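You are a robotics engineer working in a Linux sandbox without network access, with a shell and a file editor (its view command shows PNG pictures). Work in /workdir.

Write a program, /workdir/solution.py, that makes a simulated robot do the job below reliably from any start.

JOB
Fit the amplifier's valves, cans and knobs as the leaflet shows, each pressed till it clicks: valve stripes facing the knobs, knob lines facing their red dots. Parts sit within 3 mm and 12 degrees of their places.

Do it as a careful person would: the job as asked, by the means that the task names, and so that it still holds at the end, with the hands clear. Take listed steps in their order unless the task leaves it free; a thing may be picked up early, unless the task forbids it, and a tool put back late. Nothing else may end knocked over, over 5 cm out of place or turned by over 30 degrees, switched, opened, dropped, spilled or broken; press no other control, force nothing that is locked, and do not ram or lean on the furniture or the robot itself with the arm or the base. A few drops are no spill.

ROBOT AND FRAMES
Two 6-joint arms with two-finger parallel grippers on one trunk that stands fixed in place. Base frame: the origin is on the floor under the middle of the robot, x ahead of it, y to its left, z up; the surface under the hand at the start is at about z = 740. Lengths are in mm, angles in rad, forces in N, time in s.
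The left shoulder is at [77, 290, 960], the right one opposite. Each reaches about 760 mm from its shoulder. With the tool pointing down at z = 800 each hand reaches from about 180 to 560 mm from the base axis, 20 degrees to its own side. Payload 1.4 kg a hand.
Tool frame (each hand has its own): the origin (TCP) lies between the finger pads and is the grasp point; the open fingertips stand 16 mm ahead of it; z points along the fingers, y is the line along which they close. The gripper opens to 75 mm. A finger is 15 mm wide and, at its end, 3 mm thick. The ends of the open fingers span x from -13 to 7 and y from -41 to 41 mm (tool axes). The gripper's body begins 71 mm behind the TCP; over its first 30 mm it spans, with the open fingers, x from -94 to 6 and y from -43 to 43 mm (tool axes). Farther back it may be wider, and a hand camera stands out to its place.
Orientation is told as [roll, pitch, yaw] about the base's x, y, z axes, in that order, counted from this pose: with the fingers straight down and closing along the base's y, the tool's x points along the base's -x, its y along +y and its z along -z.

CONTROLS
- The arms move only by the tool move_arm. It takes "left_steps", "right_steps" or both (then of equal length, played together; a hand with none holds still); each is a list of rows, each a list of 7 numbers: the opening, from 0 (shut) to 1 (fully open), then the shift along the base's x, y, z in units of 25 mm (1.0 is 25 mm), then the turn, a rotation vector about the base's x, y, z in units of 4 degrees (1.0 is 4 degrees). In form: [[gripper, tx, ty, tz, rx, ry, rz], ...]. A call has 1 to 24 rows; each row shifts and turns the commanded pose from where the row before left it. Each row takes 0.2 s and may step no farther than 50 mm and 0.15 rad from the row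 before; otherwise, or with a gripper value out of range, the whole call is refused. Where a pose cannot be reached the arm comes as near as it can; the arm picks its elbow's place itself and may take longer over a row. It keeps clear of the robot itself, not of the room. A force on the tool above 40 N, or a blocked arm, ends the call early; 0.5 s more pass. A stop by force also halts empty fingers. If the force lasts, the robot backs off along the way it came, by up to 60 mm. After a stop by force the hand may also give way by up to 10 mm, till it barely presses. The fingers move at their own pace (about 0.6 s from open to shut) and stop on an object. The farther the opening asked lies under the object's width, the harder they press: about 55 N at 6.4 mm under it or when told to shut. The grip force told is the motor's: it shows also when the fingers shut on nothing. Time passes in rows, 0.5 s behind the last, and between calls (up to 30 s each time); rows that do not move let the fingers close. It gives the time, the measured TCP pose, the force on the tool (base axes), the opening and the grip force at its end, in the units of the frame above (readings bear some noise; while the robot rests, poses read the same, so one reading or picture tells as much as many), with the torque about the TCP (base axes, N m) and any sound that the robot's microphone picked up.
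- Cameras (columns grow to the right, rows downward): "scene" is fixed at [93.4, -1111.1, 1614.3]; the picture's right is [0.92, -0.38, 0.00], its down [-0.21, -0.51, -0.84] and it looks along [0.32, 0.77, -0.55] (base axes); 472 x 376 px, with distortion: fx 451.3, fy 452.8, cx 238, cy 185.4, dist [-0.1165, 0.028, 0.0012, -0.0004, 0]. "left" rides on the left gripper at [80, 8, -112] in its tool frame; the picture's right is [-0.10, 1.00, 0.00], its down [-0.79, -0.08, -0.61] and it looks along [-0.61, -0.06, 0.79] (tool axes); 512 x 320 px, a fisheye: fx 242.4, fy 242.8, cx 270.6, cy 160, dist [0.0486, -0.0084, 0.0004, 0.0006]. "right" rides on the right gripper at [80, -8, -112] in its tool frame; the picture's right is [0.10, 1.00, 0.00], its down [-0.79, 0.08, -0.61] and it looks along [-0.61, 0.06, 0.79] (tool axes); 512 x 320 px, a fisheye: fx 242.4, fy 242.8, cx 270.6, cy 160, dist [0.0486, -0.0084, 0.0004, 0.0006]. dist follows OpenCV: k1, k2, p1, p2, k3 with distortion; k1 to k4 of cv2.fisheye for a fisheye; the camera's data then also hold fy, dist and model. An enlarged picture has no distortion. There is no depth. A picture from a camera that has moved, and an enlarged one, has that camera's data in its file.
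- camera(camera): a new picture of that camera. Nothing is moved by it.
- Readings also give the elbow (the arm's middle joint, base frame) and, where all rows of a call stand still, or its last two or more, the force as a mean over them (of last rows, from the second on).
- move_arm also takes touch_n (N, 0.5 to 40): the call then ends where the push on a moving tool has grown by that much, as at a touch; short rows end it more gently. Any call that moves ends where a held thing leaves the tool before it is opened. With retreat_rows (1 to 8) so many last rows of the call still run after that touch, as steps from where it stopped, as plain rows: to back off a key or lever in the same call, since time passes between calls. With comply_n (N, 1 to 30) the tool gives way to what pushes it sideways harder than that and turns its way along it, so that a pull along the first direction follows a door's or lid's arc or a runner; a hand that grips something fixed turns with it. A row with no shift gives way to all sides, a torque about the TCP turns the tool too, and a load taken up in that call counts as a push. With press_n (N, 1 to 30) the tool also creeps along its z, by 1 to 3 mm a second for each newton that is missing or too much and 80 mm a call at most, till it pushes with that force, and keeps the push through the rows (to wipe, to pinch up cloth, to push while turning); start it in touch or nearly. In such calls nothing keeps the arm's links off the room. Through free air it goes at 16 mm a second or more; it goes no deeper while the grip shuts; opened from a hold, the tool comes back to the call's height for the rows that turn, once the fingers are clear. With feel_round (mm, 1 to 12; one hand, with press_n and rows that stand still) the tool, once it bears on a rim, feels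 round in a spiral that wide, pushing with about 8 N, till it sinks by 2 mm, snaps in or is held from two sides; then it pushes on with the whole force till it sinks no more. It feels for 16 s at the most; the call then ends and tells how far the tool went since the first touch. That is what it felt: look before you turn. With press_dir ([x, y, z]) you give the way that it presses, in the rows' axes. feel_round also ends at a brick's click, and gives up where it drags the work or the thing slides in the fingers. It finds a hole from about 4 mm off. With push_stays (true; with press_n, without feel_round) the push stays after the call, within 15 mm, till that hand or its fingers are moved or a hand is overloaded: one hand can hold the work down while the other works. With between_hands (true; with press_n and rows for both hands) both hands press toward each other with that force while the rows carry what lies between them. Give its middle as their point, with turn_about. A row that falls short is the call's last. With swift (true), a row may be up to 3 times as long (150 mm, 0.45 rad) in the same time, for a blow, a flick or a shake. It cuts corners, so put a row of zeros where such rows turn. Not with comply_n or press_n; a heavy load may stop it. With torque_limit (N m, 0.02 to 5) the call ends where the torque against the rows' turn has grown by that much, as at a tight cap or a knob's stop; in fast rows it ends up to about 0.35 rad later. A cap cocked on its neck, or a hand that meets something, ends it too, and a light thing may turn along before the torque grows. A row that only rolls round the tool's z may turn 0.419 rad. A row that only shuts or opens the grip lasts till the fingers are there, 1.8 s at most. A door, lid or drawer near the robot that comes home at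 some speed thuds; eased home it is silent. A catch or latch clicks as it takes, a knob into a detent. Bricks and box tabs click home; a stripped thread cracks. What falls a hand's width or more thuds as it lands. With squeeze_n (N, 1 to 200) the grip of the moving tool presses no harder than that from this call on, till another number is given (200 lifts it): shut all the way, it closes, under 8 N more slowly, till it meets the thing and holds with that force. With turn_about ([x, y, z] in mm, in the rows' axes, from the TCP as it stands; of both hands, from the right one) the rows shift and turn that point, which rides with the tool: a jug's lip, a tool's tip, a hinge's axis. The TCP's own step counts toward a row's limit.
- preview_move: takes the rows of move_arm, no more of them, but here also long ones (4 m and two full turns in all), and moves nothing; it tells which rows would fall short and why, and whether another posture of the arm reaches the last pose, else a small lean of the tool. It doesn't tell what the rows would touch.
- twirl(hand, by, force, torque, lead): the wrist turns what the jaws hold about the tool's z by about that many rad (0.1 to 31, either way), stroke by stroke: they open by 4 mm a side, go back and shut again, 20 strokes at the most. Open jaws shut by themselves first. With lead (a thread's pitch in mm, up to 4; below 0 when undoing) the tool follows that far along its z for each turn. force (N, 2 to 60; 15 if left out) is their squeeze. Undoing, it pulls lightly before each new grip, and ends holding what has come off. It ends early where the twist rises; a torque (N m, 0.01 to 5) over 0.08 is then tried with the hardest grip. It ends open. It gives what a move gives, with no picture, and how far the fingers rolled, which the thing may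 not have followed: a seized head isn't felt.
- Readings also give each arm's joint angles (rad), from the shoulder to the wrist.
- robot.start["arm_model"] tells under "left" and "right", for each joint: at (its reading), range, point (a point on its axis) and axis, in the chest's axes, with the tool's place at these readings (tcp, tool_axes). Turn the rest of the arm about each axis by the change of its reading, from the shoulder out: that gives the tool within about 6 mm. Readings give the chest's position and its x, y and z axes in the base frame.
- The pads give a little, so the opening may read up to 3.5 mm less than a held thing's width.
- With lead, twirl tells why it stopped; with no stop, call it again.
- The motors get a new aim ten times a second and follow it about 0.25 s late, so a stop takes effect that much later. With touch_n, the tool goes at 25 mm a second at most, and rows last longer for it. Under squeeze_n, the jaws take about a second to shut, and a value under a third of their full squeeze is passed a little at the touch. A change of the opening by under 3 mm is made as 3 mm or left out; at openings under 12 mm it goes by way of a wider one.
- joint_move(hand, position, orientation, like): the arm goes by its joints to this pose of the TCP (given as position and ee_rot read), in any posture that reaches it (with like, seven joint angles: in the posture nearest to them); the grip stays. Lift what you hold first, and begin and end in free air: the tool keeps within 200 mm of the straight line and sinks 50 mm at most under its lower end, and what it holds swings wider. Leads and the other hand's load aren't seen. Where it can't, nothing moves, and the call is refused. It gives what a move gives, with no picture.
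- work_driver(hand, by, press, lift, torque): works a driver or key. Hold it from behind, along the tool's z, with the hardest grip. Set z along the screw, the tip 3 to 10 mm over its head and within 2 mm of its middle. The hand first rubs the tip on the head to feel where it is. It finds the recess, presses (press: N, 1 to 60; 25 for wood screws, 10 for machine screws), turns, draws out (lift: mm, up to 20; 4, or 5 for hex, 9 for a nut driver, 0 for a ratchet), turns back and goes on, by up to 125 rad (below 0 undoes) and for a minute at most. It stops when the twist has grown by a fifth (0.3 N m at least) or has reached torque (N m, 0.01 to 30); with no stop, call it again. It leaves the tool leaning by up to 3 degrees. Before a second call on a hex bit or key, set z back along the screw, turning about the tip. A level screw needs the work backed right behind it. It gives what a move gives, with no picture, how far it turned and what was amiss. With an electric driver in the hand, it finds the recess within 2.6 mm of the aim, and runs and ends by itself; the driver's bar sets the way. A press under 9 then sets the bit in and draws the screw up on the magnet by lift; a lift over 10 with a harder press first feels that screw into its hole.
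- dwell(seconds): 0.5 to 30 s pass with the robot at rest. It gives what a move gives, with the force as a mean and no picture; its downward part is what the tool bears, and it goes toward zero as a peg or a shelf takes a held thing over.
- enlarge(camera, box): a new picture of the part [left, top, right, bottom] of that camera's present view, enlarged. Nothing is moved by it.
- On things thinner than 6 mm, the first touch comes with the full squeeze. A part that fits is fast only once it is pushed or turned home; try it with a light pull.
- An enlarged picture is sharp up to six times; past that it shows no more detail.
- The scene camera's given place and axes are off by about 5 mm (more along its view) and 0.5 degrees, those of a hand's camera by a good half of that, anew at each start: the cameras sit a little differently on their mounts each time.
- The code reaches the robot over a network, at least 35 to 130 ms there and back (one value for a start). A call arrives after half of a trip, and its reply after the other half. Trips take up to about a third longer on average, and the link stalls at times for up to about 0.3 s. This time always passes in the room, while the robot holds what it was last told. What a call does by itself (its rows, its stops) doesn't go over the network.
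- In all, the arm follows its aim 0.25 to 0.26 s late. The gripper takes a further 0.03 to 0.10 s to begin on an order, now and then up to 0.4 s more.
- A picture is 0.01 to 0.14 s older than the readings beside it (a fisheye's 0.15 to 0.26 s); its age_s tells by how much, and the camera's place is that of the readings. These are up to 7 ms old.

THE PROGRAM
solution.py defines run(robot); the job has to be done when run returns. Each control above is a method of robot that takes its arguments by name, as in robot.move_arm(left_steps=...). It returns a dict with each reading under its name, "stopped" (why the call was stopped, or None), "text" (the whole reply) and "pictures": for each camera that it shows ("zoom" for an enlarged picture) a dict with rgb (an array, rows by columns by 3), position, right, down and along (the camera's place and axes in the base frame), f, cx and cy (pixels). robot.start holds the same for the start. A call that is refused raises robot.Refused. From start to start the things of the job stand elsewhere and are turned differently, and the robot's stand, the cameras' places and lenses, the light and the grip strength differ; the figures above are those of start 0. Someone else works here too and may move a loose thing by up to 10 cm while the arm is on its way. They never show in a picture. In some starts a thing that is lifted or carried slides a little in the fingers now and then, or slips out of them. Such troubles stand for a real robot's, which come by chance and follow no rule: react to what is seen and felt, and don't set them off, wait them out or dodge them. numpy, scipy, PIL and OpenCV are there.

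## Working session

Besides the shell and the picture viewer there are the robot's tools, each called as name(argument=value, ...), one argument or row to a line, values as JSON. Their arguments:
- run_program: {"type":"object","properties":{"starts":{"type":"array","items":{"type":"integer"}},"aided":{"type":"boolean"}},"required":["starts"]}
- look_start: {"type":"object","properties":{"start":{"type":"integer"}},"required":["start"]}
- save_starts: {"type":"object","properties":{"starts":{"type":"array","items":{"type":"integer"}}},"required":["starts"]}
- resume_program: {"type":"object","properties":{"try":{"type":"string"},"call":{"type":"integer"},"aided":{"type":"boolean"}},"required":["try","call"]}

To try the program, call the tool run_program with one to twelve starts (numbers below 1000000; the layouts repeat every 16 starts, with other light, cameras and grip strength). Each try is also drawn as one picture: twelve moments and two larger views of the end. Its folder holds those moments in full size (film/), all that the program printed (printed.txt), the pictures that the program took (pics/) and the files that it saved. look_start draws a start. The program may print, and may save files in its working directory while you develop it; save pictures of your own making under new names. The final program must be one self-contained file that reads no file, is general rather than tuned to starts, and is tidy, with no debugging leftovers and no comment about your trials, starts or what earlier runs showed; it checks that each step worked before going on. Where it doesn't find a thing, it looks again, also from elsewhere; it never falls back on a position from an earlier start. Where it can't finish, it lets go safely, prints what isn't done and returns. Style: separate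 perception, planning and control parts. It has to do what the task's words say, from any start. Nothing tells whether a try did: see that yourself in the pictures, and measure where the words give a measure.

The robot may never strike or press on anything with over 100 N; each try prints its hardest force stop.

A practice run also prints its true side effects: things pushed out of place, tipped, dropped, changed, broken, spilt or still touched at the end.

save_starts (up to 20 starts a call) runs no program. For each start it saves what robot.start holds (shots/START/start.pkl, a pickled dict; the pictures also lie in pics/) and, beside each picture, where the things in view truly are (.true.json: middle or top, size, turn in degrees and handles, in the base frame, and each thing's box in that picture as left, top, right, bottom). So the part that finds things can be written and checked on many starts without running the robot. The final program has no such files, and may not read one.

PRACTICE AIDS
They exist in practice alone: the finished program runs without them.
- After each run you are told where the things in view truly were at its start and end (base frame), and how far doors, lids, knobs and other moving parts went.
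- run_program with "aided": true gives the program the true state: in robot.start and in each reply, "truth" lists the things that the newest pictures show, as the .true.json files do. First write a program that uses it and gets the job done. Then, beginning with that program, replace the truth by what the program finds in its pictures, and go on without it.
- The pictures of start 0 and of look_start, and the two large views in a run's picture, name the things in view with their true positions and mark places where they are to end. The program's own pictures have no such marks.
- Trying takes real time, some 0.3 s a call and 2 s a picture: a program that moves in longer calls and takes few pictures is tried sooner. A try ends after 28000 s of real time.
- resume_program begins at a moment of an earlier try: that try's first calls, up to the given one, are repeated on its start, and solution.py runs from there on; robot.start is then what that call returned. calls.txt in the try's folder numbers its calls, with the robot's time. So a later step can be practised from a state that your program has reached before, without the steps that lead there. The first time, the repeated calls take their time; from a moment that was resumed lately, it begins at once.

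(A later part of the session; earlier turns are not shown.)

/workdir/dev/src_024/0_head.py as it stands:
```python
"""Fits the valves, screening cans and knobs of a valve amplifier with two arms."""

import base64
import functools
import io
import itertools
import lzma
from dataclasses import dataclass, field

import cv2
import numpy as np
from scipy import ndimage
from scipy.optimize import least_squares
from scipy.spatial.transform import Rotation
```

```bash
cd /workdir; wc -l src/*.py; cat src/g_job.py
```

```text
    18 src/0_head.py
   164 src/a_geometry.py
   160 src/b_things.py
   295 src/c_amplifier.py
   457 src/d_parts.py
   151 src/d_scene.py
   629 src/e_planning.py
   161 src/f_control.py
   670 src/g_job.py
  1359 src/z_weights.py
  4064 total
# ======================================================================================
# The job
# ======================================================================================

class Rig:
    """Moves the arms through the scene and looks at it. At most one part is held at a time."""
    SEEN_BALLS = 70     # a hand's camera sees only so many of its own arm's balls

    def __init__(self, robot):
        self.scene = Scene()
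        self.calibration = self.scene.calibration
        self.arms = Arms(robot, self.calibration)
        self.rng = np.random.default_rng(0)
        self.holder = self.part = self.grasp = None

    def hold(self, hand, part, grasp):
        self.holder, self.part, self.grasp = hand, part, grasp

    def held(self):
        """The held part, at the pose that the readings give."""
        self.part.pose = self.arms.tool(self.holder) @ inverse(self.grasp)
        return self.part

    def carried(self, hand):
        balls = hand_balls(hand, self.arms.width(hand))
        return np.vstack([balls, part_balls(self.part.kind, inverse(self.grasp))]) if hand == self.holder else balls

    def arm(self, hand, tools=()):
        """Balls that cover an arm where it is and at the tool poses."""
        q = [self.arms.joints(hand)] + [self.calibration.joints(hand, T)[0] for T in tools]
        centres, radii = arm_balls(self.calibration, hand, np.array(q), self.carried(hand))
        return centres.reshape(-1, 3), np.tile(radii, len(q))

    def body(self, hand):
        """Balls that cover an arm without what it holds."""
        return arm_balls(self.calibration, hand, self.arms.joints(hand), hand_balls(hand, self.arms.width(hand)))

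    def room(self, hand, other_tools=()):
        return Room(self.calibration, hand, self.scene.obstacles(), self.arm(OTHER[hand], other_tools))

    def rooms_alone(self, without=None):
        """Each arm's room with the other arm out of the way."""
        return {hand: Room(self.calibration, hand, self.scene.obstacles(without)) for hand in HANDS}

    def go(self, hand, q):
        path = plan_trip(self.room(hand), self.arms.joints(hand), q, self.carried(hand), self.rng)
        if not path and OTHER[hand] != self.holder and self.park(OTHER[hand]):
            path = plan_trip(self.room(hand), self.arms.joints(hand), q, self.carried(hand), self.rng)
        if not path:
            raise Trouble(f"the {hand} arm finds no clear way")
        self.arms.travel(hand, path)

    def go_to(self, hand, tool):
        q, margin = self.calibration.joints(hand, tool)
        if margin < 0.01:
            raise Trouble(f"the {hand} arm cannot reach its goal")
        self.go(hand, q)

    def park(self, hand):
        """Takes an arm out of the way; tells whether it had to move."""
        q = self.calibration.joints(hand, pose(turn(2, 0.5 * SIDE[hand]) @ TOOL_DOWN, (250, 400 * SIDE[hand], 960)))[0]
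        if joint_travel(q, self.arms.joints(hand)) < 30:
            return False
        path = plan_trip(self.room(hand), self.arms.joints(hand), q, self.carried(hand), self.rng)
        if not path:
            raise Trouble(f"the {hand} arm finds no way to its resting place")
        self.arms.follow(hand, path)
        return True

    def make_way(self, hand, tools):
        """Parks the other arm if it is near where this one is going."""
        centres, radii = self.arm(hand, tools)
        count = len(radii) // (len(tools) + 1)
        if ball_gap(centres[count:], radii[count:], *self.arm(OTHER[hand])) < 60:
            self.park(OTHER[hand])

    def escape(self, hand):
        """Draws a hand out from among things."""
        room, carried = self.room(hand), self.carried(hand)
        for _ in range(2):
            if room.clearance(self.arms.joints(hand)[None], carried)[0] < 10:
                tool = plan_escape(room, self.arms.tool(hand), carried)
                if tool is not None:
                    self.arms.slide(hand, tool, 8)

    def look(self, hand, target, radius, search=False):
        view = self.arms.look(hand, target, radius)
        view.balls = tuple(np.concatenate([own[:self.SEEN_BALLS], other]) for own, other in zip(self.body(hand), self.body(OTHER[hand])))
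        view.labels = self.scene.segmenter(view.rgb, view.scale(target))
        self.scene.fix_on_plate(view, search)
        return view

    def move_to_view(self, hand, target, distances, earlier, worth=None, other_tools=(), flattest=25):
        """Takes a camera to a new view of the target; tells whether there was one."""
        solids, balls = self.scene.solids(), self.body(OTHER[hand])
        worth = worth or (lambda eyes: 4 * clear_share(eyes, target + 80 * CIRCLE[::30] + 20 * UP, solids, balls))
        q = plan_view(self.room(hand, other_tools), self.arms.joints(hand), self.carried(hand),
                      target, distances, earlier, worth, self.rng, flattest)
        if q is None:
            return False
        try:
            self.go(hand, q)
        except Trouble as trouble:
            print(f"Leaving out a view: {trouble}.")
            self.escape(hand)
            return False
        return True

    def move_to_part(self, hand, part, earlier, mark=2.0, flattest=15):
        """Takes a camera to a new view of a part."""
        solids, balls = self.scene.solids(part), self.body(OTHER[hand])
        return self.move_to_view(hand, part.middle, (150, 450), earlier,
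                                 lambda eyes: sight_worth(part, eyes, solids, balls, mark), flattest=flattest)

    def move_to_post(self, hand, part, earlier, way):
        """Takes a camera out of the other hand's way, to where it will see the part that this holds at its
        first pose, and from another side than that hand's own camera."""
        holder, solids = OTHER[hand], self.scene.solids()
        balls = arm_balls(self.calibration, holder, self.calibration.joints(holder, way[0])[0],
                          hand_balls(holder, self.arms.width(holder)))
        ray = unit((way[0] @ self.calibration.mount(holder))[:3, 3] - part.middle)

        def worth(eyes):
            apart = np.minimum((1 - np.abs(unit(eyes - part.middle) @ ray)) / 0.35, 1)
            return 2 * apart * sight_worth(part, eyes, solids, balls)

        return self.move_to_view(hand, part.middle, (150, 450), earlier, worth, way, 22)

    def find_amplifier(self, hand):
        """Views of the amplifier's plate, as many as it takes to calibrate the arm."""
        views, placed, count = [], 0, max(1, 6 - len(self.calibration.sightings[hand]))
        self.park(OTHER[hand])
        for attempt in range(count + 8):
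            if placed or (self.calibration.places and attempt < 2):
                target, radius, distances = self.calibration.amplifier[:3, 3], 150, (200, 300)
            else:
                target, radius, distances = np.array([470, 0, PLATE_Z]) + 100 * CIRCLE[attempt * 137 % 360] * (attempt > 1), 210, (260, 330)
            if self.move_to_view(hand, target, distances, views, flattest=40 if placed else 55):
                views.append(self.look(hand, target, radius, search=True))
                placed += views[-1].dots >= 12
            if placed == count:
                return views
        raise Trouble("the amplifier is not to be seen")

    def scan(self, hand, views, enough):
        """Adds views of the leaflet, and of a hand's side of the table until all of it is seen well enough."""
        mine = []
        self.park(OTHER[hand])
        for _ in range(8):
            target, seen = self.scene.least_seen(views, SIDE[hand])
            if seen > enough:
                break
            if self.move_to_view(hand, target, (260, 400), mine[-3:], flattest=35):
                mine.append(self.look(hand, target, 180))
                views.append(mine[-1])
        for side in (-1, 1) * (self.scene.leaflet is None):
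            target = np.array([780, 130 * side + 60 * SIDE[hand], 860])
            if self.move_to_view(hand, target, (380, 520), [], flattest=15):
                views.append(self.look(hand, target, 330))

    def survey(self):
        """Looks over the whole table, and again more closely while a thing is missing."""
        views = []
        for sweep, enough in enumerate((3.0, 4.4)):
            for hand in HANDS[::(-1) ** sweep]:
                views += [] if sweep else self.find_amplifier(hand)
                self.scan(hand, views, enough)
            for view in views:
                if not view.dots:
                    view.move_to(self.calibration.camera(view))
                view.slack = 1.5
            self.scene.map(views)
            if self.scene.complete():
                return

    def review(self):
        """Looks the amplifier over to see that the fitted parts are still in their places."""
        views, target = [], self.calibration.amplifier[:3, 3] + 20 * UP
        for hand in HANDS:
            self.park(OTHER[hand])
            for _ in range(2):
                if self.move_to_view(hand, target, (230, 330), views, flattest=40):
                    views.append(self.look(hand, target, 170))
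        self.scene.strike_missing(views)


class Fitter(Rig):
    """The skills of the job, each of which checks that it worked."""
    MOST_STEPS, MOST_SECONDS = 40, 1600     # that may go by without another part fitted
    HELD_PRESSES = (25, 30, 34)
    TOP_PRESSES = (28, 34, 39, 43)
    SEARCH = [(0, 0, 0), (0, 0, 0), (1.3, 0, 0), (-1.3, 0, 0), (0, 1.3, 0), (0, -1.3, 0), (0, 0, 10), (0, 0, -10)]  # x, y, degrees

    def __init__(self, robot):
        super().__init__(robot)
        self.shunned = []       # tool poses tried since the last part went home
        self.doubted = []       # where a last look has cast doubt on a part since then
        self.top_presses = []   # the tries left for a part that did not click in the grip
        self.places = []        # where the held part is to go, then where else it may be tried
        self.fallen = None      # a part that has to be looked for, and the hand that lost it
        self.shaken = False     # whether there has been trouble since the held part was last inspected

    def examine(self, part, hand):
        """Looks closely at a loose part and at what is round it; gives the part as it is found, and the views."""
        views, middle = [], part.middle
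        self.make_way(hand, [pose(TOOL_DOWN, middle * [0.7, 1, 1] + 120 * UP)])
        for _ in range(3):
            if self.move_to_part(hand, part, views):
                views.append(self.look(hand, middle, 105))
        self.scene.revise_near(views, middle)
        for found in self.scene.loose_parts(part.kind):
            if np.linalg.norm(found.middle - middle) < 20:
                if agreement(found.kind, found.pose[None], views, self.scene.solids(found))[1] > 0.3:
                    return found, views
                self.scene.loose.remove(found)
        raise Trouble(f"a {part.kind.name} is not where it was")

    def choose(self, kind):
        """The part of a kind to fit next, its place, and the hand that should pick it."""
        if len(self.scene.loose_parts(kind)) < len(self.scene.open_places(kind)):
            self.survey()
        parts, places = self.scene.loose_parts(kind)[:3], self.scene.open_places(kind)
        if not parts:
            raise Trouble(f"no {kind.name} is to be seen")
        picks = {}
        for part, place in itertools.product(parts, places):
            rooms = self.rooms_alone(part)
            values = grasp_values(rooms, kind, self.scene.home(kind, place))
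            picks[part, place] = min((plan_pick(rooms[hand], part, values[hand], self.shunned) for hand in HANDS),
                                     key=lambda pick: pick.cost)

        def total(choice):
            rest = [pick.cost for (part, place), pick in picks.items() if part is not choice[0] and place != choice[1]]
            stands_there = overlap(choice[0], Part(kind, self.scene.home(kind, choice[1])))
            return 1.01 * min(picks[choice].cost, 50) + min(rest + [40]) - 100 * stands_there

        part, place = min(picks, key=total)
        return part, place, picks[part, place].hand or HANDS[int(part.middle[1] < 0)]

    def pick_up(self, part, place, hand):
        """Picks a part up, or only moves it if that makes it much easier to get at."""
        part, views = self.examine(part, hand)
        kind, rooms = part.kind, self.rooms_alone(part)
        values = grasp_values(rooms, kind, self.scene.home(kind, place))
        pick = plan_pick(rooms[hand], part, values[hand], self.shunned)
        if part.lying and pick.cost > AWKWARD:
            pick = min(pick, plan_shove(rooms, part, values, self.shunned), key=lambda pick: pick.cost)
        if pick.hand is None:
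            raise Trouble(f"the {hand} hand cannot get at a {kind.name}")
        way = self.close_in(part, views, pick)
        if pick.after:
            self.shove(pick.hand, part, way, pick.after)
        else:
            self.lift(pick.hand, part, pick.grasp)

    def close_in(self, part, views, pick):
        """Brings the fingers to a part; gives the rest of their way."""
        hand = pick.hand
        self.make_way(hand, pick.way)
        self.arms.set_opening(hand, pick.opening)
        self.shunned.append(pick.way[1])
        self.go_to(hand, pick.way[0])
        tool, *rest = self.sight_in(hand, part, views, pick.way[1:])
        for back in (22, 8, 0):
            self.arms.reach(hand, backed_off(tool, back), 6, 1.5 if pick.opening > part.kind.width + 7 else 1.0, 3)
        if np.linalg.norm(self.arms.miss(hand, tool)) > 4:
            raise Trouble(f"the {hand} hand is held up on its way to a {part.kind.name}")
        return rest

    def shove(self, hand, part, way, after):
        self.scene.loose[self.scene.loose.index(part)] = after
        self.arms.slide(hand, way[1], 3)
        self.arms.slide(hand, shifted(self.arms.tool(hand), 6 * UP), 1.5)
        self.arms.slide(hand, way[2], 8)

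    def lift(self, hand, part, grasp):
        self.scene.loose.remove(part)
        part.may_have_rolled(10 if part.lying else part.kind.roll_in_grip)
        rise = max(30, part.kind.hover + 8) if abs(part.pose[2, 3] - PLATE_Z) < 12 else 30
        self.arms.shut(hand)
        self.hold(hand, part, grasp)
        self.check_grip()
        self.arms.slide(hand, shifted(self.arms.tool(hand), rise * UP), 8)
        self.check_grip()

    def sight_in(self, hand, part, views, way):
        """Tool poses at a part, corrected by a last look on the way there. If that look disagrees
        a second time with the closer ones before it, those are believed."""
        view = self.look(hand, part.middle, 0.5 * part.kind.top + 35)
        solids = self.scene.solids(part)
< truncated lines 302-380 >
...grasp)
            direct = costs.min() + shallowness(self.grasp) if self.part.oriented() else np.inf
            meeting = Meeting(np.inf)
            if direct > HANDOVER_COST + 1:
                meeting = plan_meeting(rooms, kind, self.holder, self.grasp,
                                       expected_values(self.part, values[OTHER[self.holder]]), self.rng)
            if np.isfinite(direct) and direct <= meeting.cost:
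                return self.fit(place, homes[np.argmin(costs)])
            if not np.isfinite(meeting.cost):
                break
            self.hand_over(meeting)
        self.put_down()
        raise Trouble(f"no hand could take the {kind.name} to its place")

    def hand_over(self, meeting):
        giver, taker, part, kind = self.holder, OTHER[self.holder], self.part, self.part.kind
        self.make_way(giver, [self.calibration.tool(giver, meeting.giver)])
        self.go(giver, meeting.giver)
        self.arms.set_opening(taker, open_width(kind))
        views = [self.look_at_held(giver)]
        if self.move_to_part(taker, self.held(), views, mark=0, flattest=-20):
            views.append(self.look_at_held(taker))
        self.go_to(taker, backed_off(self.held().pose @ meeting.grasp, 60))
        views.append(self.look_at_held(taker))
        for view in views:
            view.slack = 3.0 if view.hand == giver else 1.0
        views[-1].slack = 0.2
        planned, solids = self.held().pose, self.scene.solids()
        T, score, _ = fit_held(kind, planned, self.arms.tool(giver), views, solids, 3)
        tool = T @ meeting.grasp
        if score < 0.5 or np.linalg.norm(apply(tool, PAD) - apply(planned @ meeting.grasp, PAD)) > 7:
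            self.grasp = inverse(T) @ self.arms.tool(giver)
            raise Trouble(f"the {kind.name} has slid in the {giver} hand")
        for back in (30, 12, 0):
            self.arms.reach(taker, backed_off(tool, back), 8, 1.5, 3)
        grasp = centred(inverse(T) @ self.arms.tool(taker))
        self.arms.shut(taker)
        if not self.gripping(taker, kind):
            self.arms.set_opening(taker, open_width(kind))
            self.arms.slide(taker, backed_off(tool, 60))
            raise Trouble(f"the {taker} hand missed the {kind.name}")
        self.arms.set_opening(giver, open_width(kind))
        self.hold(taker, part, grasp)
        part.may_have_rolled(kind.roll_in_grip)
        self.arms.slide(giver, backed_off(self.arms.tool(giver), 60), 10)
        self.check_grip()

    def above(self, home, height):
        return shifted(home, height * UP) @ self.grasp

    def height(self):
        return self.held().pose[2, 3] - PLATE_Z

    def fit(self, place, home):
        """Brings the held part over its place, lets it in, presses it home and lets go."""
        hand, kind = self.holder, self.part.kind
        anchor = self.approach(home)
        try:
            self.insert(home, anchor)
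            clicked = self.press(hand, self.HELD_PRESSES)
            if not clicked and self.places[1:]:
                self.places.pop(0)
                raise Trouble(f"the {kind.name} does not click in this place, and may belong in the other")
        except Trouble:
            if self.gripping(hand, kind):
                self.arms.slide(hand, shifted(self.arms.tool(hand), max(kind.hover + 8 - self.height(), 1) * UP), 6)
            raise
        if clicked:
            self.note_fitted(kind, place)
        else:
            self.note_standing(kind, place)
        self.let_go(open_width(kind) - 4)

    def note_fitted(self, kind, place):
        self.scene.fitted.append((kind, place))
        self.shunned, self.doubted, self.top_presses = [], [], []
        self.arms.clicked = False

    def note_standing(self, kind, place):
        """Notes a part that is in its place but not clicked home."""
        self.scene.loose.append(Part(kind, shifted(self.scene.home(kind, place), 1.5 * UP)))
        self.top_presses += [(self.scene.loose[-1], place)] * 3

    def note_pop(self, postures):
        """Takes the fitted part that was nearest to the hands to be the one that was heard to come loose."""
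        centres, radii = map(np.concatenate, zip(*(arm_balls(self.calibration, hand, q, self.carried(hand))
                                                   for hand, q in postures.items())))
        gaps = {(kind, place): min((solid.distance(centres) - radii).min() for solid in part_solids(kind, self.scene.home(kind, place)))
                for kind, place in self.scene.fitted if not self.scene.covered(kind, place)}
        if gaps and min(gaps.values()) < 25:
            kind, place = min(gaps, key=gaps.get)
            print(f"A {kind.name} has come loose.")
            self.scene.fitted.remove((kind, place))
            self.note_standing(kind, place)

    def approach(self, home):
        """Takes the held part to just above its place, after posting the other hand's camera
        where it sees that place. Gives that camera's view of the plate, or None."""
        hand, helper, kind = self.holder, OTHER[self.holder], self.part.kind
        low, high, places = kind.rim + 6, kind.hover + 8, len(self.calibration.places)
        way = [self.above(home, low), self.above(home, 0), self.above(home, high), backed_off(self.above(home, 0), 45)]
        self.make_way(hand, way)
        self.go(hand, lifted(self.room(hand), self.calibration.joints(hand, way[2])[0], self.carried(hand)))
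        views, anchor = [self.look(hand, home[:3, 3], 120, search=True)], None
        hovering = Part(kind, shifted(home, low * UP), self.part.odds)
        for _ in range(3):
            if self.move_to_post(helper, hovering, views[1:], way):
                anchor = self.look(helper, home[:3, 3] + 15 * UP, 95, search=True)
                views.append(anchor)
                if anchor.dots >= 8:
                    break
        if not any(view.dots for view in views):
            self.find_amplifier(helper)
        if len(self.calibration.places) > places:
            raise Trouble("the amplifier has moved")
        self.go_to(hand, way[2])
        return anchor

    def insert(self, home, anchor):
        """Lines the held part up with its place and lets it in, trying round about if it does not go."""
        hand, kind = self.holder, self.part.kind
        self.arms.clicked = False
        self.align(home, anchor, 3)
        self.arms.reach(hand, self.above(home, kind.hover + 6), 6, 1.5)
        for height in np.arange(kind.hover - 13, kind.rim + 10, -15):
            self.lower(home, height)
        for x, y, roll in self.SEARCH:
            aim = home @ pose(turn(2, roll * DEG), (x, y, 0))
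            self.lower(aim, kind.rim + 6, 0.4)
            self.align(home, anchor, 1.5)
            if self.let_in(aim):
                return
        raise Trouble(f"the {kind.name} does not go into its place")

    def lower(self, home, height, learn=0.0):
        """Moves the held part to a height above its place at which nothing should be in its way."""
        self.arms.slide(self.holder, self.above(home, height), 6, learn)
        if np.linalg.norm(self.arms.miss(self.holder, self.above(home, height))) > 6.5:
            raise Trouble(f"the {self.part.kind.name} is held up above its place")

    def align(self, home, anchor, play):
        """Measures the held part against the plate, with both cameras if the other is at its post."""
        hand, kind = self.holder, self.part.kind
        views = [self.look_at_held(hand)]
        if anchor and joint_travel(anchor.q, self.arms.joints(anchor.hand)) < 6:
            views.append(self.look_at_held(anchor.hand))
            self.scene.fix_like(views[-1], anchor)
        for view in views:
            view.slack = view.slack if view.dots else 1.5
        if not self.measure_held(views, play):
            raise Trouble(f"the {kind.name} does not sit in the {hand} hand as it should")
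        if not self.part.oriented():
            raise Trouble(f"the mark of the {kind.name} has to be looked at again")
        if not all(can_seat(self.rooms_alone()[hand], kind, self.above(home, height)) for height in (0, kind.rim + 6)):
            raise Trouble(f"the {kind.name} cannot be fitted as it is held")

    def let_in(self, home):
        """Lowers the held part gently, correcting it on the way; tells whether it went in."""
        hand, rim = self.holder, self.part.kind.rim
        tip = apply(inverse(self.grasp), -rim / 2 * UP)
        for height in (rim + 3.5, rim + 2, rim + 1.5):
            self.arms.slide(hand, self.above(home, height), 3, 0.4)
            if np.linalg.norm(self.arms.miss(hand, self.above(home, height), tip)[:2]) < 0.7:
                break
        for height, stuck in ((rim - 7, rim - 2.5), (0, 5.5)):
            self.arms.slide(hand, self.above(home, height), 3)
            if self.height() > stuck:
                self.arms.push(hand, 6)
            if self.height() > stuck:
                self.arms.slide(hand, self.above(home, rim + 9), 5)
                return False
        return True

    def press(self, hand, forces):
        """Presses down, harder each time; tells whether there was a click."""
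        q = self.arms.joints(hand)
        self.make_way(hand, self.calibration.tool(hand, q + np.array([[0.5], [1]]) * HARDEST_PRESS * pressing_lead(hand, q)))
        for force in forces:
            self.arms.push(hand, force)
            if self.arms.clicked:
                return True
            if self.arms.pops:
                raise Trouble("a part came loose")
        return False

    def press_on_top(self, part, place):
        """Presses a part that stands in its place with the fingertips, which cannot cock it as a grip can."""
        pick = min((plan_top_press(room, part, self.shunned) for room in self.rooms_alone(part).values()),
                   key=lambda pick: pick.cost)
        if not np.isfinite(pick.cost):
            raise Trouble(f"no hand can press on the {part.kind.name}")
        hand, (above, tool) = pick.hand, pick.way
        self.shunned.append(tool)
        self.make_way(hand, pick.way)
        self.arms.set_opening(hand, pick.opening)
        self.go_to(hand, above)
        (score,), (sight,) = agreement(part.kind, part.pose[None], [self.look(hand, part.middle, 130)], self.scene.solids(part))
        if sight > 0.3 and score < 0.3:
            self.top_presses = []
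            raise Trouble(f"the {part.kind.name} no longer stands in its place")
        self.arms.reach(hand, shifted(tool, 5 * UP), 6, 1.0)
        self.arms.slide(hand, shifted(tool, -0.5 * UP), 3)
        if self.press(hand, self.TOP_PRESSES):
            self.scene.loose.remove(part)
            self.note_fitted(part.kind, place)
        self.arms.slide(hand, above, 8)

    def let_go(self, opening):
        hand = self.holder
        self.hold(None, None, None)
        self.arms.set_opening(hand, opening)
        self.arms.slide(hand, backed_off(self.arms.tool(hand), 45), 10)

    def put_down(self):
        """Sets the held part down on a free piece of the table."""
        hand, part = self.holder, self.part
        tool = plan_rest(self.rooms_alone()[hand], part.kind, self.grasp, self.rng)
        if tool is None:
            raise Trouble(f"there is nowhere to set the {part.kind.name} down")
        self.make_way(hand, [tool, shifted(tool, 30 * UP)])
        self.go_to(hand, shifted(tool, 30 * UP))
        self.arms.slide(hand, shifted(tool, 8 * UP), 6, 0.5)
        self.arms.slide(hand, tool, 3)
        self.scene.loose.append(Part(part.kind, self.held().pose))
        self.let_go(open_width(part.kind))

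    def recover(self):
        """Gets both hands clear after trouble, keeping hold of a part if one is still held."""
        self.arms.wait()
        self.shaken = self.holder is not None
        while self.arms.pops:
            self.note_pop(self.arms.pops.pop())
        if self.holder and not self.gripping(self.holder, self.part.kind):
            hand, kind = self.holder, self.part.kind
            self.fallen = self.scene.guess_below(self.held()), hand
            self.hold(None, None, None)
            self.arms.set_opening(hand, max(open_width(kind), self.arms.width(hand) + 8))
        for hand in sorted(HANDS, key=lambda hand: hand == self.holder):
            self.escape(hand)

    def fit_all(self):
        """Fits the parts in the leaflet's order, trying again after trouble, and with a new grasp if that goes on."""
        troubled, setbacks, most = False, 0, -1
        while True:
            if len(self.scene.fitted) > most:
                most, steps, since = len(self.scene.fitted), 0, self.arms.time
            steps += 1
            if steps > self.MOST_STEPS or self.arms.time > since + self.MOST_SECONDS:
                raise Trouble("too many tries have come to nothing")
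            try:
                if troubled or self.arms.pops:
                    self.recover()
                    troubled = False
                kind = next(filter(self.scene.open_places, KINDS), None)
                if kind is None:
                    return
                if self.holder and (setbacks >= 4 or self.top_presses or self.part.kind is not kind):
                    setbacks = 0
                    self.put_down()
                if self.fallen:
                    (part, hand), self.fallen = self.fallen, None
                    self.examine(part, hand)
                elif self.top_presses:
                    self.press_on_top(*self.top_presses.pop())
                elif self.holder:
                    self.bring_home()
                else:
                    part, place, hand = self.choose(kind)
                    self.places = [place] + [other for other in self.scene.open_places(kind) if other != place and kind is CAN]
                    setbacks = 0
                    self.pick_up(part, place, hand)
            except Trouble as trouble:
                troubled, setbacks = True, setbacks + 1
                print(f"Trying again: {trouble}.")

    def finish(self):
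        """Leaves nothing in the hands and takes them clear."""
        for _ in range(3):
            try:
                self.recover()
                if self.holder:
                    self.put_down()
                for hand in HANDS:
                    self.park(hand)
                return
            except Trouble as trouble:
                print(f"While clearing the hands: {trouble}.")


def run(robot):
    fitter = Fitter(robot)
    try:
        for _ in range(3):
            fitter.fit_all()
            fitter.review()
            if not any(map(fitter.scene.open_places, KINDS)):
                break
    except Trouble as trouble:
        print(f"Stopping: {trouble}.")
    fitter.finish()
    missing = [kind.name for kind in KINDS for _ in fitter.scene.open_places(kind)]
    print("Not fitted: " + ", ".join(missing) + "." if missing else "All parts are fitted and have clicked home.")
```

```bash
cd /workdir; sed -n 298,385p src/g_job.py
```

```text
        if sight[0] > 0.25 and score[0] < 0.5 or np.linalg.norm(shift) > 5:
            if any(np.linalg.norm(middle - part.middle) < 4 for middle in self.doubted):
                return way
            self.doubted.append(part.middle)
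            self.shunned.pop()
            raise Trouble(f"a {part.kind.name} seems to have moved")
        part.pose = shifted(part.pose, shift)
        return shifted(way, shift)

    def gripping(self, hand, kind):
        return 0.6 * kind.width_at(kind.top - 6) < self.arms.width(hand) < kind.width + 4

    def check_grip(self):
        if not self.gripping(self.holder, self.part.kind):
            raise Trouble(f"the {self.holder} hand has no proper hold of a {self.part.kind.name}")

    def look_at_held(self, hand):
        part = self.held()
        view = self.look(hand, part.middle, 0.5 * part.kind.top + 60)
        if part.kind in (VOLUME, TONE):     # in the shade of the fingers their colours are alike
            view.labels[part.kind.label] = cv2.add(view.labels[BLACK_KNOB], view.labels[RED_KNOB])
        return view

    def measure_held(self, views, play):
        """Learns from views how the held part sits in the fingers; tells whether that is certain.
        One view is not enough for a part that seems to have slid."""
        part, tool, solids = self.held(), self.arms.tool(self.holder), self.scene.solids()
        T, score, sight = fit_held(part.kind, part.pose, tool, views, solids, play)
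        if sight > 0.2 and score < 0.45:
            return False
        shift, angle = np.linalg.norm(apply(T, part.kind.middle) - part.middle), distance(T, part.pose)[1] / DEG
        if angle > 8:
            part.may_have_rolled(angle / 2 if angle < 40 else 180)
        part.pose = T
        read_mark(part, views, solids)
        self.grasp = inverse(part.pose) @ tool
        return len(views) > 1 or shift < 7 and angle < 15

    def inspect(self):
        """Finds out how the held part sits and where its mark is; tells whether it could be made out at all."""
        hand = self.holder
        seen = self.measure_held([self.look_at_held(hand)], 1) and not self.shaken
        self.shaken = False
        for _ in range(3):
            if seen and self.part.oriented():
                break
            q = plan_showing(self.rooms_alone()[hand], self.arms.joints(hand), self.part, self.grasp, self.rng)
            if q is not None:
                self.make_way(hand, [self.calibration.tool(hand, q)])
                self.go(hand, q)
            views = [self.look_at_held(hand)]
            if self.move_to_part(OTHER[hand], self.held(), views * (not seen), mark=12, flattest=-20):
                views.append(self.look_at_held(OTHER[hand]))
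                views[-1].slack = 2.0
            self.check_grip()
            seen = self.measure_held(views, 2)
        return seen

    def homes(self, place):
        """The poses at which the held part would be home."""
        home = self.scene.home(self.part.kind, place)
        return home @ pose(turn(2, np.arange(0, 360, 10 if self.part.kind.facing is None else 360) * DEG))

    def bring_home(self):
        """Fits the held part, after passing it between the hands until one can."""
        kind, place, rooms = self.part.kind, self.places[0], self.rooms_alone()
        values = grasp_values(rooms, kind, self.scene.home(kind, place))
        for _ in range(6):
            if not self.inspect():
                break
            homes = self.homes(place)
            costs = fit_costs(rooms[self.holder], kind, homes[0], inverse(homes[0]) @ homes @ self.grasp)
            direct = costs.min() + shallowness(self.grasp) if self.part.oriented() else np.inf
            meeting = Meeting(np.inf)
            if direct > HANDOVER_COST + 1:
                meeting = plan_meeting(rooms, kind, self.holder, self.grasp,
                                       expected_values(self.part, values[OTHER[self.holder]]), self.rng)
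            if np.isfinite(direct) and direct <= meeting.cost:
                return self.fit(place, homes[np.argmin(costs)])
            if not np.isfinite(meeting.cost):
                break
            self.hand_over(meeting)
        self.put_down()
        raise Trouble(f"no hand could take the {kind.name} to its place")

    def hand_over(self, meeting):
        giver, taker, part, kind = self.holder, OTHER[self.holder], self.part, self.part.kind
        self.make_way(giver, [self.calibration.tool(giver, meeting.giver)])
```

```bash
cd /workdir; cat src/0_head.py src/f_control.py src/d_scene.py
```

```text
"""Fits the valves, screening cans and knobs of a valve amplifier with two arms."""

import base64
import copy
import functools
import io
import itertools
import lzma
import re
from dataclasses import dataclass, field

import cv2
import numpy as np
from scipy import ndimage, special
from scipy.optimize import least_squares
from scipy.spatial.transform import Rotation


# ======================================================================================
# Control
# ======================================================================================

class Trouble(Exception):
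    """A step did not work out."""


class Arms:
    """Drives the arms by their joints' readings, and takes calibrated pictures."""
    STICTION = np.array([0.13, 0.33, 0.12, 0.2, 0.22, 0.2]) * DEG
    FISHEYE = (np.array([[242.4, 0, 270.6], [0, 242.8, 160], [0, 0, 1]]), np.array([0.0486, -0.0084, 0.0004, 0.0006]))

    def __init__(self, robot, calibration):
        self.robot, self.calibration = robot, calibration
        self.reply = robot.start
        self.command = {hand: self.read_pose(hand) for hand in HANDS}
        self.opening = {hand: FULL_OPENING for hand in HANDS}
        self.droop = {hand: np.zeros(6) for hand in HANDS}
        self.clicked = False    # whether a part has clicked home, and stayed so, since this was last cleared
        self.pops = []          # both arms' postures each time that some other part was heard to come loose
        self.rows = {hand: 0 for hand in HANDS}     # played since the commanded pose was last set outright

    @property
    def time(self):
        return self.reply["time"]

    def read_pose(self, hand):
        R = Rotation.from_euler("xyz", self.reply[f"{hand}_ee_rot"]).as_matrix()
        return pose(R @ TOOL_DOWN, self.reply[f"{hand}_position"])

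    def joints(self, hand):
        return backward(hand, self.read_pose(hand))[0]

    def aim(self, hand):
        return backward(hand, self.command[hand])[0]

    def tool(self, hand):
        q = self.joints(hand)
        return self.calibration.tool(hand, q, self.aim(hand) - q)

    def width(self, hand):
        return self.reply[f"{hand}_gripper_width"]

    def call(self, control, **arguments):
        """Runs a control and keeps its readings and sounds; tells what went wrong, if anything."""
        try:
            self.reply = getattr(self.robot, control)(**arguments)
        except self.robot.Refused as refusal:
            return f"refused: {refusal}"
        text = self.reply["text"]
        sounds = re.findall("snap|click|pop", " ".join(re.findall("^heard.*", text, re.MULTILINE)))
        for sound in sounds:
            if sound == "pop" and not self.clicked:
                self.pops.append({hand: self.joints(hand) for hand in HANDS})
            self.clicked = sound != "pop"
        return self.reply["stopped"] or "a part came loose" * ("pop" in sounds) or "a row fell short" * ("out of reach" in text)

    def play(self, hand, postures, rest=0):
        """Commands one posture per row, then `rest` still rows. Raises Trouble at a stop."""
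        poses = list(forward(hand, np.reshape(postures, (-1, 6))))
        poses += [poses[-1] if poses else self.command[hand]] * rest
        for first in range(0, len(poses), 24):
            rows = []
            for T in poses[first:first + 24]:
                before, self.command[hand] = self.command[hand], T
                rows.append([float(self.opening[hand] / FULL_OPENING), *((T[:3, 3] - before[:3, 3]) / 25).tolist(),
                             *(rotation_vector(T[:3, :3] @ before[:3, :3].T) / (4 * DEG)).tolist()])
            self.rows[hand] += len(rows)
            why = self.call("move_arm", **{f"{hand}_steps": rows})
            if why:
                self.wait()
                self.set_command(hand, self.read_pose(hand))
                raise Trouble(f"the {hand} arm: {why}")

    def set_command(self, hand, T):
        """Sets the commanded pose outright, which clears the errors that rows add up."""
        angles = Rotation.from_matrix(T[:3, :3] @ TOOL_DOWN).as_euler("xyz")
        self.command[hand] = T
        if not self.call("joint_move", hand=hand, position=T[:3, 3].tolist(), orientation=angles.tolist(),
                         like=self.reply[f"{hand}_joint angles"]):
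            self.rows[hand] = 0

    def travel(self, hand, path):
        """Moves through free air and comes to rest."""
        self.follow(hand, path, rest=2)
        if self.rows[hand] > 80:
            self.set_command(hand, self.command[hand])

    def follow(self, hand, path, step=40.0, rest=0):
        """Moves through postures at up to `step` mm a row, gently at both ends."""
        path = np.vstack([self.aim(hand), *path])
        fine = np.vstack([np.linspace(a, b, 12, endpoint=False) for a, b in zip(path, path[1:])] + [path[-1]])
        far, angle = distance(forward(hand, fine[:-1]), forward(hand, fine[1:]))
        along = np.concatenate([[0], np.cumsum(np.maximum(far / step, angle / min(0.13, step / 150)) + 1e-9)])
        count = int(np.ceil(along[-1])) + 2
        speed = np.minimum(np.minimum(np.arange(count) + 1, np.arange(count, 0, -1)) / 3, 1)
        marks = np.cumsum(speed) / speed.sum() * along[-1]
        self.play(hand, np.stack([np.interp(marks, along, column) for column in fine.T], 1), rest)

    def slide(self, hand, T, step=15.0, learn=0.0):
        """Moves the tool in a straight line, leading each joint by its friction and its droop.
        In free air, a share of the miss is learnt as droop."""
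        q, margin = self.calibration.joints(hand, straight(self.tool(hand), T, 8))
        if margin.min() < 0:
            raise Trouble(f"the {hand} arm cannot reach along its way")
        heading = np.diff(np.vstack([self.joints(hand), q]), axis=0)
        self.follow(hand, q + self.droop[hand] + self.STICTION * np.clip(heading / (0.15 * DEG), -1, 1), step, 1)
        droop = self.droop[hand] + learn * (q[-1] - self.calibration.joints(hand, self.tool(hand))[0])
        self.droop[hand] = np.clip(droop, -0.7 * DEG, 0.7 * DEG)

    def miss(self, hand, T, point=PAD):
        return apply(T, point) - apply(self.tool(hand), point)

    def reach(self, hand, T, step, tolerance, tries=4):
        """Slides the tool to a pose, and corrects it until the pads are within tolerance."""
        for _ in range(tries):
            self.slide(hand, T, step, 0.4)
            if np.linalg.norm(self.miss(hand, T)) < tolerance:
                break

    def push(self, hand, force):
        """One stroke in which the pads bear down with a force, by leading the soft joints."""
        q = self.joints(hand) + self.droop[hand]
        path = q + np.linspace(0, 1, 41)[:, None] * force * pressing_lead(hand, q)
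        path = np.clip(path, JOINT_LOW + 0.02, JOINT_HIGH - 0.02)
        far, angle = distance(forward(hand, path[:-1]), forward(hand, path[1:]))
        count = int(np.clip(np.ceil(40 * max(far.max() / 44, angle.max() / 0.13)), 4, 10))
        ramp = path[np.rint(np.linspace(0, 40, count + 1)).astype(int)]
        try:
            self.play(hand, np.vstack([ramp[1:], ramp[-1], ramp[::-1], ramp[0]]))
        except Trouble:
            pass    # a stop on force has ended the stroke, which is all it could do anyway

    def set_opening(self, hand, opening):
        self.opening[hand] = min(opening, FULL_OPENING)
        self.play(hand, [], 2)

    def shut(self, hand):
        self.opening[hand] = 0.0
        self.play(hand, [], 4)

    def wait(self):
        self.call("dwell", seconds=0.5)

    def look(self, hand, target, radius):
        """An enlarged picture of the ball about the target."""
        x, y, z = apply(inverse(self.tool(hand) @ self.calibration.mount(hand)), target)
        z = max(z, 30)
        ends = np.array([[(x - radius, y), (x + radius, y), (x, y)]]) / z
        left, right, middle = cv2.fisheye.distortPoints(ends, *self.FISHEYE)[0]
        row = np.clip(middle[1], 5, 315)
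        window = [np.clip(left[0], 0, 480), row - 4, np.clip(right[0], 32, 512), row + 4]
        picture = self.robot.enlarge(camera=hand, box=[int(round(v)) for v in window])["pictures"]["zoom"]
        q = self.joints(hand)
        view = View(picture, None)
        view.hand, view.q, view.lag, view.width = hand, q, self.aim(hand) - q, self.width(hand)
        view.camera = self.calibration.camera(view)
        return view


class Scene:
    """What is known of the things on the table, kept up to date from views."""
    TABLE = ((250, -620), (860, 620))
    SURE = 1.65     # a part that is found again with this merit is not searched for
    ANY_LEAFLET = box(np.eye(4), (650, -450, 700), (950, 450, 1010))

    def __init__(self):
        self.calibration, self.segmenter = Calibration(), Segmenter()
        self.boards, self.leaflet = [], None
        self.loose = []
        self.fitted = []    # kind and place of each part that is home

    def home(self, kind, place):
        return seat(kind, place, self.calibration.amplifier)

    def open_places(self, kind):
        return [place for place in kind.places if (kind, place) not in self.fitted]

    def covered(self, kind, place):
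        return kind is DRIVER and (CAN, place) in self.fitted

    def loose_parts(self, kind):
        return [part for part in self.loose if part.kind is kind]

    def fitted_parts(self):
        return [Part(kind, self.home(kind, place)) for kind, place in self.fitted]

    def complete(self):
        """Whether all things of the job have been found."""
        return self.leaflet is not None and all(len(self.loose_parts(kind)) >= len(self.open_places(kind)) for kind in KINDS)

    def fixtures(self):
        """The solids of all that is known and is no loose part."""
        solids = [board_solid(T) for T in self.boards]
        solids += [leaflet_solid(self.leaflet)] if self.leaflet is not None else []
        solids += amplifier_solids(self.calibration.amplifier) if self.calibration.places else []
        return solids + solids_of(self.fitted_parts())

    def solids(self, without=None):
        return self.fixtures() + solids_of([part for part in self.loose if part is not without])

    def obstacles(self, without=None):
        """The known solids, and wherever the leaflet may stand until it is found."""
        return self.solids(without) + [self.ANY_LEAFLET] * (self.leaflet is None)

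    def guess_below(self, part):
        """Takes a part that has fallen to be straight below, until it is found."""
        x, y, _ = part.middle
        on_plate = amplifier_solids(self.calibration.amplifier)[0].distance(np.array([x, y, PLATE_Z])) <= 0
        middle = np.array([x, y, (PLATE_Z if on_plate else TABLE_Z) + 25])
        self.loose.append(Part(part.kind, pose(p=middle - part.kind.middle)))
        return self.loose[-1]

    def fix_on_plate(self, view, search=False):
        """Places a view by the plate's dots, if it shows them, and learns from it."""
        calibration, fix = self.calibration, None
        spread, trusted = calibration.spread(view.hand), len(calibration.sightings[view.hand]) >= 3
        if trusted:
            fix = track_plate(view, inverse(calibration.amplifier) @ view.camera, spread)
        if fix is None and search:
            fix = search_plate(view, spread)
            found = None if fix is None else view.camera @ inverse(fix.camera)
            if fix and (not calibration.places or trusted and np.any(distance(found, calibration.amplifier) > np.array([8, 0.04]))):
                calibration.new_place(found)
        if fix is None:
            return
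        if len(fix.dots) >= 12:
            calibration.add(view.hand, view.q, view.lag, fix)
            calibration.solve()
        view.move_to(calibration.amplifier @ fix.camera)
        view.dots, view.slack = len(fix.dots), 0.2 if len(fix.dots) >= 12 else 0.5

    def fix_like(self, view, anchor):
        """Places a view by an earlier one from the same posture, if that saw more of the plate."""
        if anchor.dots > view.dots and joint_travel(anchor.q, view.q) < 6:
            view.move_to(anchor.camera @ inverse(self.calibration.camera(anchor)) @ self.calibration.camera(view))
            view.dots, view.slack = anchor.dots, anchor.slack

    def map(self, views):
        """Finds the boards, the leaflet and the loose parts in views of the whole table."""
        amplifier = amplifier_solids(self.calibration.amplifier)
        if not self.fitted:
            self.boards = detect_boards(views, amplifier)
        if not self.fitted or self.leaflet is None:
            self.leaflet = detect_leaflet(views, amplifier)
        self.revise(views, *self.TABLE)

    def revise(self, views, low, high):
        """Brings the loose parts between two corners of the table up to date."""
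        unseen, candidates = [], []
        for part in self.loose:
            solids = self.solids(part)
            if np.any(part.middle[:2] < low) or np.any(part.middle[:2] > high) \
                    or agreement(part.kind, part.pose[None], views, solids)[1] < 1.2:
                unseen.append(part)
                continue
            T, merit = refit(part.kind, part.pose, views, solids)
            if T[:3, 2] @ part.pose[:3, 2] < 0.9 or np.linalg.norm(apply(T, part.kind.middle) - part.middle) > 6:
                part.may_have_rolled(180)
            if merit > 0:
                part.pose = T
                candidates.append((part, 1.08 * merit))
        seen = [part for part, merit in candidates if merit > self.SURE]
        for _ in range(2):      # what is found in the first round may hide parts in some of the views
            before, taken = seen, self.fitted_parts() + seen
            wanted = [kind for kind in KINDS if sum(part.kind is kind for part in taken) < len(kind.places)]
            candidates += detect_parts(wanted, views, low, high, self.fixtures() + solids_of(seen), taken)
            seen = self.best_apart(candidates)
            if len(seen) == len(before):
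                break
        self.loose = seen + [part for part in unseen if not any(overlap(part, other) for other in seen)]
        for part in seen:
            read_mark(part, views, self.solids(part))

    def best_apart(self, candidates):
        """Of parts with their merits, the best that do not stand in each other's place."""
        parts = []
        for part, merit in sorted(candidates, key=lambda pair: -pair[1]):
            others = parts + [other for other in self.fitted_parts() if (part.kind, other.kind) != (CAN, DRIVER)]
            if merit > 0 and not any(overlap(part, other) for other in others):
                parts.append(part)
        return parts

    def revise_near(self, views, point, reach=110):
        for k, T in enumerate(self.boards):
            if board_solid(T).distance(point) < reach:
                others = [solid for solid in self.solids() if solid.round or solid.half[2] > 10]
                self.boards[k] = fit_board(T, views, others, 1.5)
        self.revise(views, point[:2] - reach, point[:2] + reach)

    def strike_missing(self, views):
        """Takes each part off the fitted ones that the views show not to be in its place."""
        for kind, place in list(self.fitted):
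            home = self.home(kind, place)
            others = [solid for solid in self.solids() if solid.distance(apply(home, kind.middle)) > 0]
            (score,), (sight,) = agreement(kind, home[None], views, others)
            if sight > 1 and score < 0.2 and not self.covered(kind, place):
                print(f"A {kind.name} is no longer in its place.")
                self.fitted.remove((kind, place))

    def least_seen(self, views, side):
        """The place on one side of the table that most needs another view, and how well it is seen.
        Places near a board count for more, as the parts lie there."""
        cells = plane_grid(np.arange(330, 800, 30.0), side * np.arange(0, 560, 30.0), 765)
        solids = self.fixtures()
        seen = sum((in_sight(view, cells, solids) * np.minimum(view.scale(cells) / 1.3, 1)**2 for view in views), 0 * cells[..., 0])
        covered = np.min([solid.distance(cells) for solid in solids if solid.half[2] > 20], 0) < 25
        near_board = ndimage.gaussian_filter(votes(views, [BOARD], cells)[0][0], 2.5, mode="constant")
        need = ndimage.gaussian_filter(np.exp(-seen) * ~covered * np.clip(near_board / 0.1, 0.08, 1), 2, mode="constant")
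        k = np.unravel_index(np.argmax(need), need.shape)
        return cells[k], -np.log(need[k] + 1e-9)
```

```bash
cd /workdir; cat src/b_things.py; sed -n '/^def fit_held/,/^def [a-z_]*(/p' src/d_parts.py; grep -n "^def \|^class " src/d_parts.py
```

```text
# ======================================================================================
# The things of the job
# ======================================================================================

TABLE_Z = 740.0
BOARD_Z = 758.0
PLATE_Z = 795.0
SOCKETS = ((0, 62), (-108, -4), (108, -4), (-40, -6), (40, -6))
DIALS = ((0, -68, 21), (-82, -70, 16.5), (82, -70, 16.5))


# What the segmenter tells apart: ten exclusive classes, then three features.
_, BOARD, LEAFLET, BROWN_BASE, BLACK_BASE, RED_BASE, GLASS, METAL, BLACK_KNOB, RED_KNOB, TOP, BOTTOM, MARK = range(13)


@dataclass(eq=False)
class Kind:
    """A turned part. Its z is its axis, with z = 0 at the face that sits on the plate,
    and its x points to its stripe or line."""
    name: str
    label: int          # the class of its first piece; a second one is glass
    pieces: tuple       # the profile of each convex piece, as rows of radius and height
    drums: tuple        # (radius, from height, to height) of cylinders that enclose it
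    grips: tuple        # heights at which the fingers may hold it
    places: tuple       # where it belongs on the plate
    facing: float       # where its x must point on the plate, or None
    rim: float          # its height above the seat when it stands on what it should go on
    hover: float        # from this height it is clear of all that it goes on

    @property
    def top(self):
        return self.drums[-1][2]

    @property
    def middle(self):
        return np.array([0, 0, self.top / 2])

    @property
    def width(self):
        return 2 * max(radius for radius, _, _ in self.drums)

    @property
    def is_valve(self):
        return len(self.pieces) > 1

    @property
    def roll_in_grip(self):
        """By how many degrees it may turn as the fingers shut on it."""
        return 3 if self.is_valve else 7

    def width_at(self, height):
        radii, heights = np.vstack(self.pieces).T
        return 2 * np.max([np.interp(height + d, heights, radii) for d in (-5, 0, 5)], 0)


def valve(name, label, base, bulb, grips, places, hover):
    bulb = np.array(bulb, float)
    return Kind(name, label, (np.array([(15, 0), (15, base)], float), bulb),
                ((10, -14, 0), (15.3, 0, base), (bulb[:, 0].max(), base, bulb[-1, 1])),
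                grips, places, -np.pi / 2, 14, hover)


def knob(name, label, radius, places):
    profile = np.array([(radius, 0), (radius, 17), (radius - 1, 18)], float)
    return Kind(name, label, (profile,), ((radius, 0, 18),), (5, 9, 13), places, np.pi / 2, 12, 17)


RECTIFIER = valve("rectifier valve", BROWN_BASE, 20,
                  [(13.9, 20), (19.5, 42), (19.4, 52), (14.1, 77.3), (8.5, 82.6), (0, 84)], (10, 47), SOCKETS[:1], 16)
POWER = valve("power valve", BLACK_BASE, 20,
              [(14.85, 23), (14.85, 72), (13.7, 80.5), (8, 84.6), (0, 86)], (10, 34, 62), SOCKETS[1:3], 16)
DRIVER = valve("driver valve", RED_BASE, 18,
               [(14, 21), (14, 47), (12.9, 54.6), (7.5, 58.6), (0, 60)], (9, 29, 41), SOCKETS[3:], 26)
CAN = Kind("screening can", METAL, (np.array([(22, 0), (22, 66), (20.4, 69)], float),), ((22, 0, 69),),
           (12, 34, 55), SOCKETS[3:], None, 10, 63)
VOLUME = knob("volume knob", BLACK_KNOB, 17, (DIALS[0][:2],))
TONE = knob("tone knob", RED_KNOB, 12.5, (DIALS[1][:2], DIALS[2][:2]))
KINDS = (RECTIFIER, POWER, DRIVER, CAN, VOLUME, TONE)


@dataclass(eq=False)
class Part:
    kind: Kind
    pose: np.ndarray
    odds: np.ndarray = field(default_factory=lambda: np.full(360, 1 / 360))  # of its mark, by degree from its x

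    @property
    def middle(self):
        return apply(self.pose, self.kind.middle)

    @property
    def lying(self):
        return abs(self.pose[2, 2]) < 0.9

    def oriented(self):
        """Whether its mark, if it has one, is known to be near enough to its x.
        A valve's key forgives some doubt; a knob goes on at any angle."""
        within = 16 if self.kind.is_valve else 8
        return self.kind.facing is None or self.odds[np.arange(-within, within + 1)].sum() > 0.9

    def may_have_rolled(self, degrees):
        self.odds = ndimage.gaussian_filter1d(self.odds, degrees, mode="wrap")


@dataclass(eq=False)
class Solid:
    """A box, or a cylinder about its z, given by its middle and its half sizes."""
    pose: np.ndarray
    half: tuple
    round: bool = False

    def distance(self, points):
        x, y, z = np.abs(np.tensordot(self.pose[:3, :3].T, points - self.pose[:3, 3], (1, -1)))
        gaps = [np.hypot(x, y) - self.half[0]] if self.round else [x - self.half[0], y - self.half[1]]
        gaps.append(z - self.half[2])
        return np.sqrt(sum(np.maximum(gap, 0)**2 for gap in gaps)) + np.minimum(np.max(gaps, 0), 0)


def box(T, low, high):
    low, high = np.array(low, float), np.array(high, float)
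    return Solid(T @ pose(p=(low + high) / 2), (high - low) / 2)


def drum(T, radius, low, high):
    return Solid(T @ pose(p=(0, 0, (low + high) / 2)), (radius, radius, (high - low) / 2), True)


def part_solids(kind, T):
    return [drum(T, *size) for size in kind.drums]


def solids_of(parts):
    return [solid for part in parts for solid in part_solids(part.kind, part.pose)]


def amplifier_solids(T):
    solids = [box(T, (-152, -101, -55), (152, 101, 0))]
    solids += [box(T, (x - 39, 37, 0), (x + 39, 97, 58)) for x in (-92.5, 92.5)]
    solids += [drum(T @ pose(p=(x, y, 0)), 19, 0, 10) for x, y in DRIVER.places]
    return solids + [drum(T @ pose(p=(x, y, 0)), 4, 0, 15) for x, y, _ in DIALS]


def board_solid(T):
    return box(T, (-65, -100, -18), (65, 100, 0))


def leaflet_sheet(T):
    """The pose of the middle of the leaflet's leaning sheet, from that of its foot."""
    return T @ pose(turn(0, -np.arctan2(134, 265)), (0, -29.5, 132.5))


def leaflet_solid(T):
    return box(leaflet_sheet(T), (-211, -1, -149), (211, 14, 150))


def seat(kind, place, amplifier):
    """The pose of a part that is home."""
    return amplifier @ pose(turn(2, kind.facing or 0.0), (*place, 0))


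def fit_held(kind, T, tool, views, solids, play):
    """The pose of a part between the pads of a tool, its agreement, and how much of it was in sight.
    It is expected square to the pads and within `play` mm of T, but may be askew, slid or the other way up."""
    def fitted(start, play, skew, reaches=(9, 6, 4, 3, 2, 2, 1.5, 1.5)):
        near = near_pose(kind, start, play, 0.03 * play)

        def prior(moved):
            part = inverse(tool) @ moved
            return np.concatenate([near(moved), np.array([apply(part, kind.middle)[1] / 0.7, part[1, 2] / DEG]) / skew])

        rough, share = fit_outlines(outlines_of(kind), start, views, solids, prior, reaches)
        fine = fit_outlines(outlines_of(kind), rough, views, solids, prior, (2, 1.4, 1, 0.7, 0.5, 0.4),
                            edges=functools.partial(picture_edges, kind))[0]
        (score,), (sight,) = agreement(kind, fine[None], views, solids)
        return score + share, fine, score, sight

    def better(best, other, margin):
        return other if other[0] > best[0] + margin else best

    best = better(fitted(T, play, 1, (4, 3, 2, 1.5, 1.5)), fitted(T, 6, 15), 0.09)
    if best[0] < 1.3:
        guesses, far = slid_poses(kind, T, tool)
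        scores = agreement(kind, guesses, views, solids, 4)[0] - 0.1 * np.tanh(far / 25)
        best = better(best, fitted(guesses[np.argmax(scores)], 6, 3), 0.15)
    if not kind.is_valve and agreement(kind, flipped(kind, best[1])[None], views, solids)[0] > best[2] + 0.02:
        best = better(best, fitted(flipped(kind, best[1]), 3, 3), 0.05)
    return best[1:]


def slid_poses(kind, T, tool):
5:class Segmenter:
52:def hidden(eyes, points, solids, balls):
73:def in_sight(view, points, solids):
83:def lathe(profile, step=5):
88:def outlines_of(kind):
99:def hull_points(view, T, points, spacing):
114:def visible_outlines(outlines, T, views, solids, spacing=2.0):
127:def label_edges(view, label, points, pixels, normals, scale, reach):
136:def picture_edges(kind, view, label, points, pixels, normals, scale, reach):
157:def fit_outlines(outlines, T, views, solids, prior, reaches=(9, 6, 4, 3, 2, 2, 1.5, 1.5), spacing=2.0, edges=label_edges):
192:def near_pose(kind, T, shift, tilt):
198:def level_at(z):
204:def surface_of(kind):
218:def agreement(kind, poses, views, solids, grain=1.0):
245:def flipped(kind, T):
249:def levelled(kind, T):
258:def refit(kind, T, views, solids):
273:def fit_held(kind, T, tool, views, solids, play):
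302:def slid_poses(kind, T, tool):
313:def votes(views, labels, points):
331:def all_axes(count=300):
336:def detect_parts(kinds, views, low, high, solids, taken):
356:def overlap(a, b):
362:def detect_boards(views, solids):
378:def fit_board(T, views, solids, doubt=30.0):
385:def detect_leaflet(views, solids):
408:def mark_patches(kind):
417:def as_seen(part, view, solids):
427:def read_mark(part, views, solids):
455:def face_on(kind, eyes, points, normals):
```

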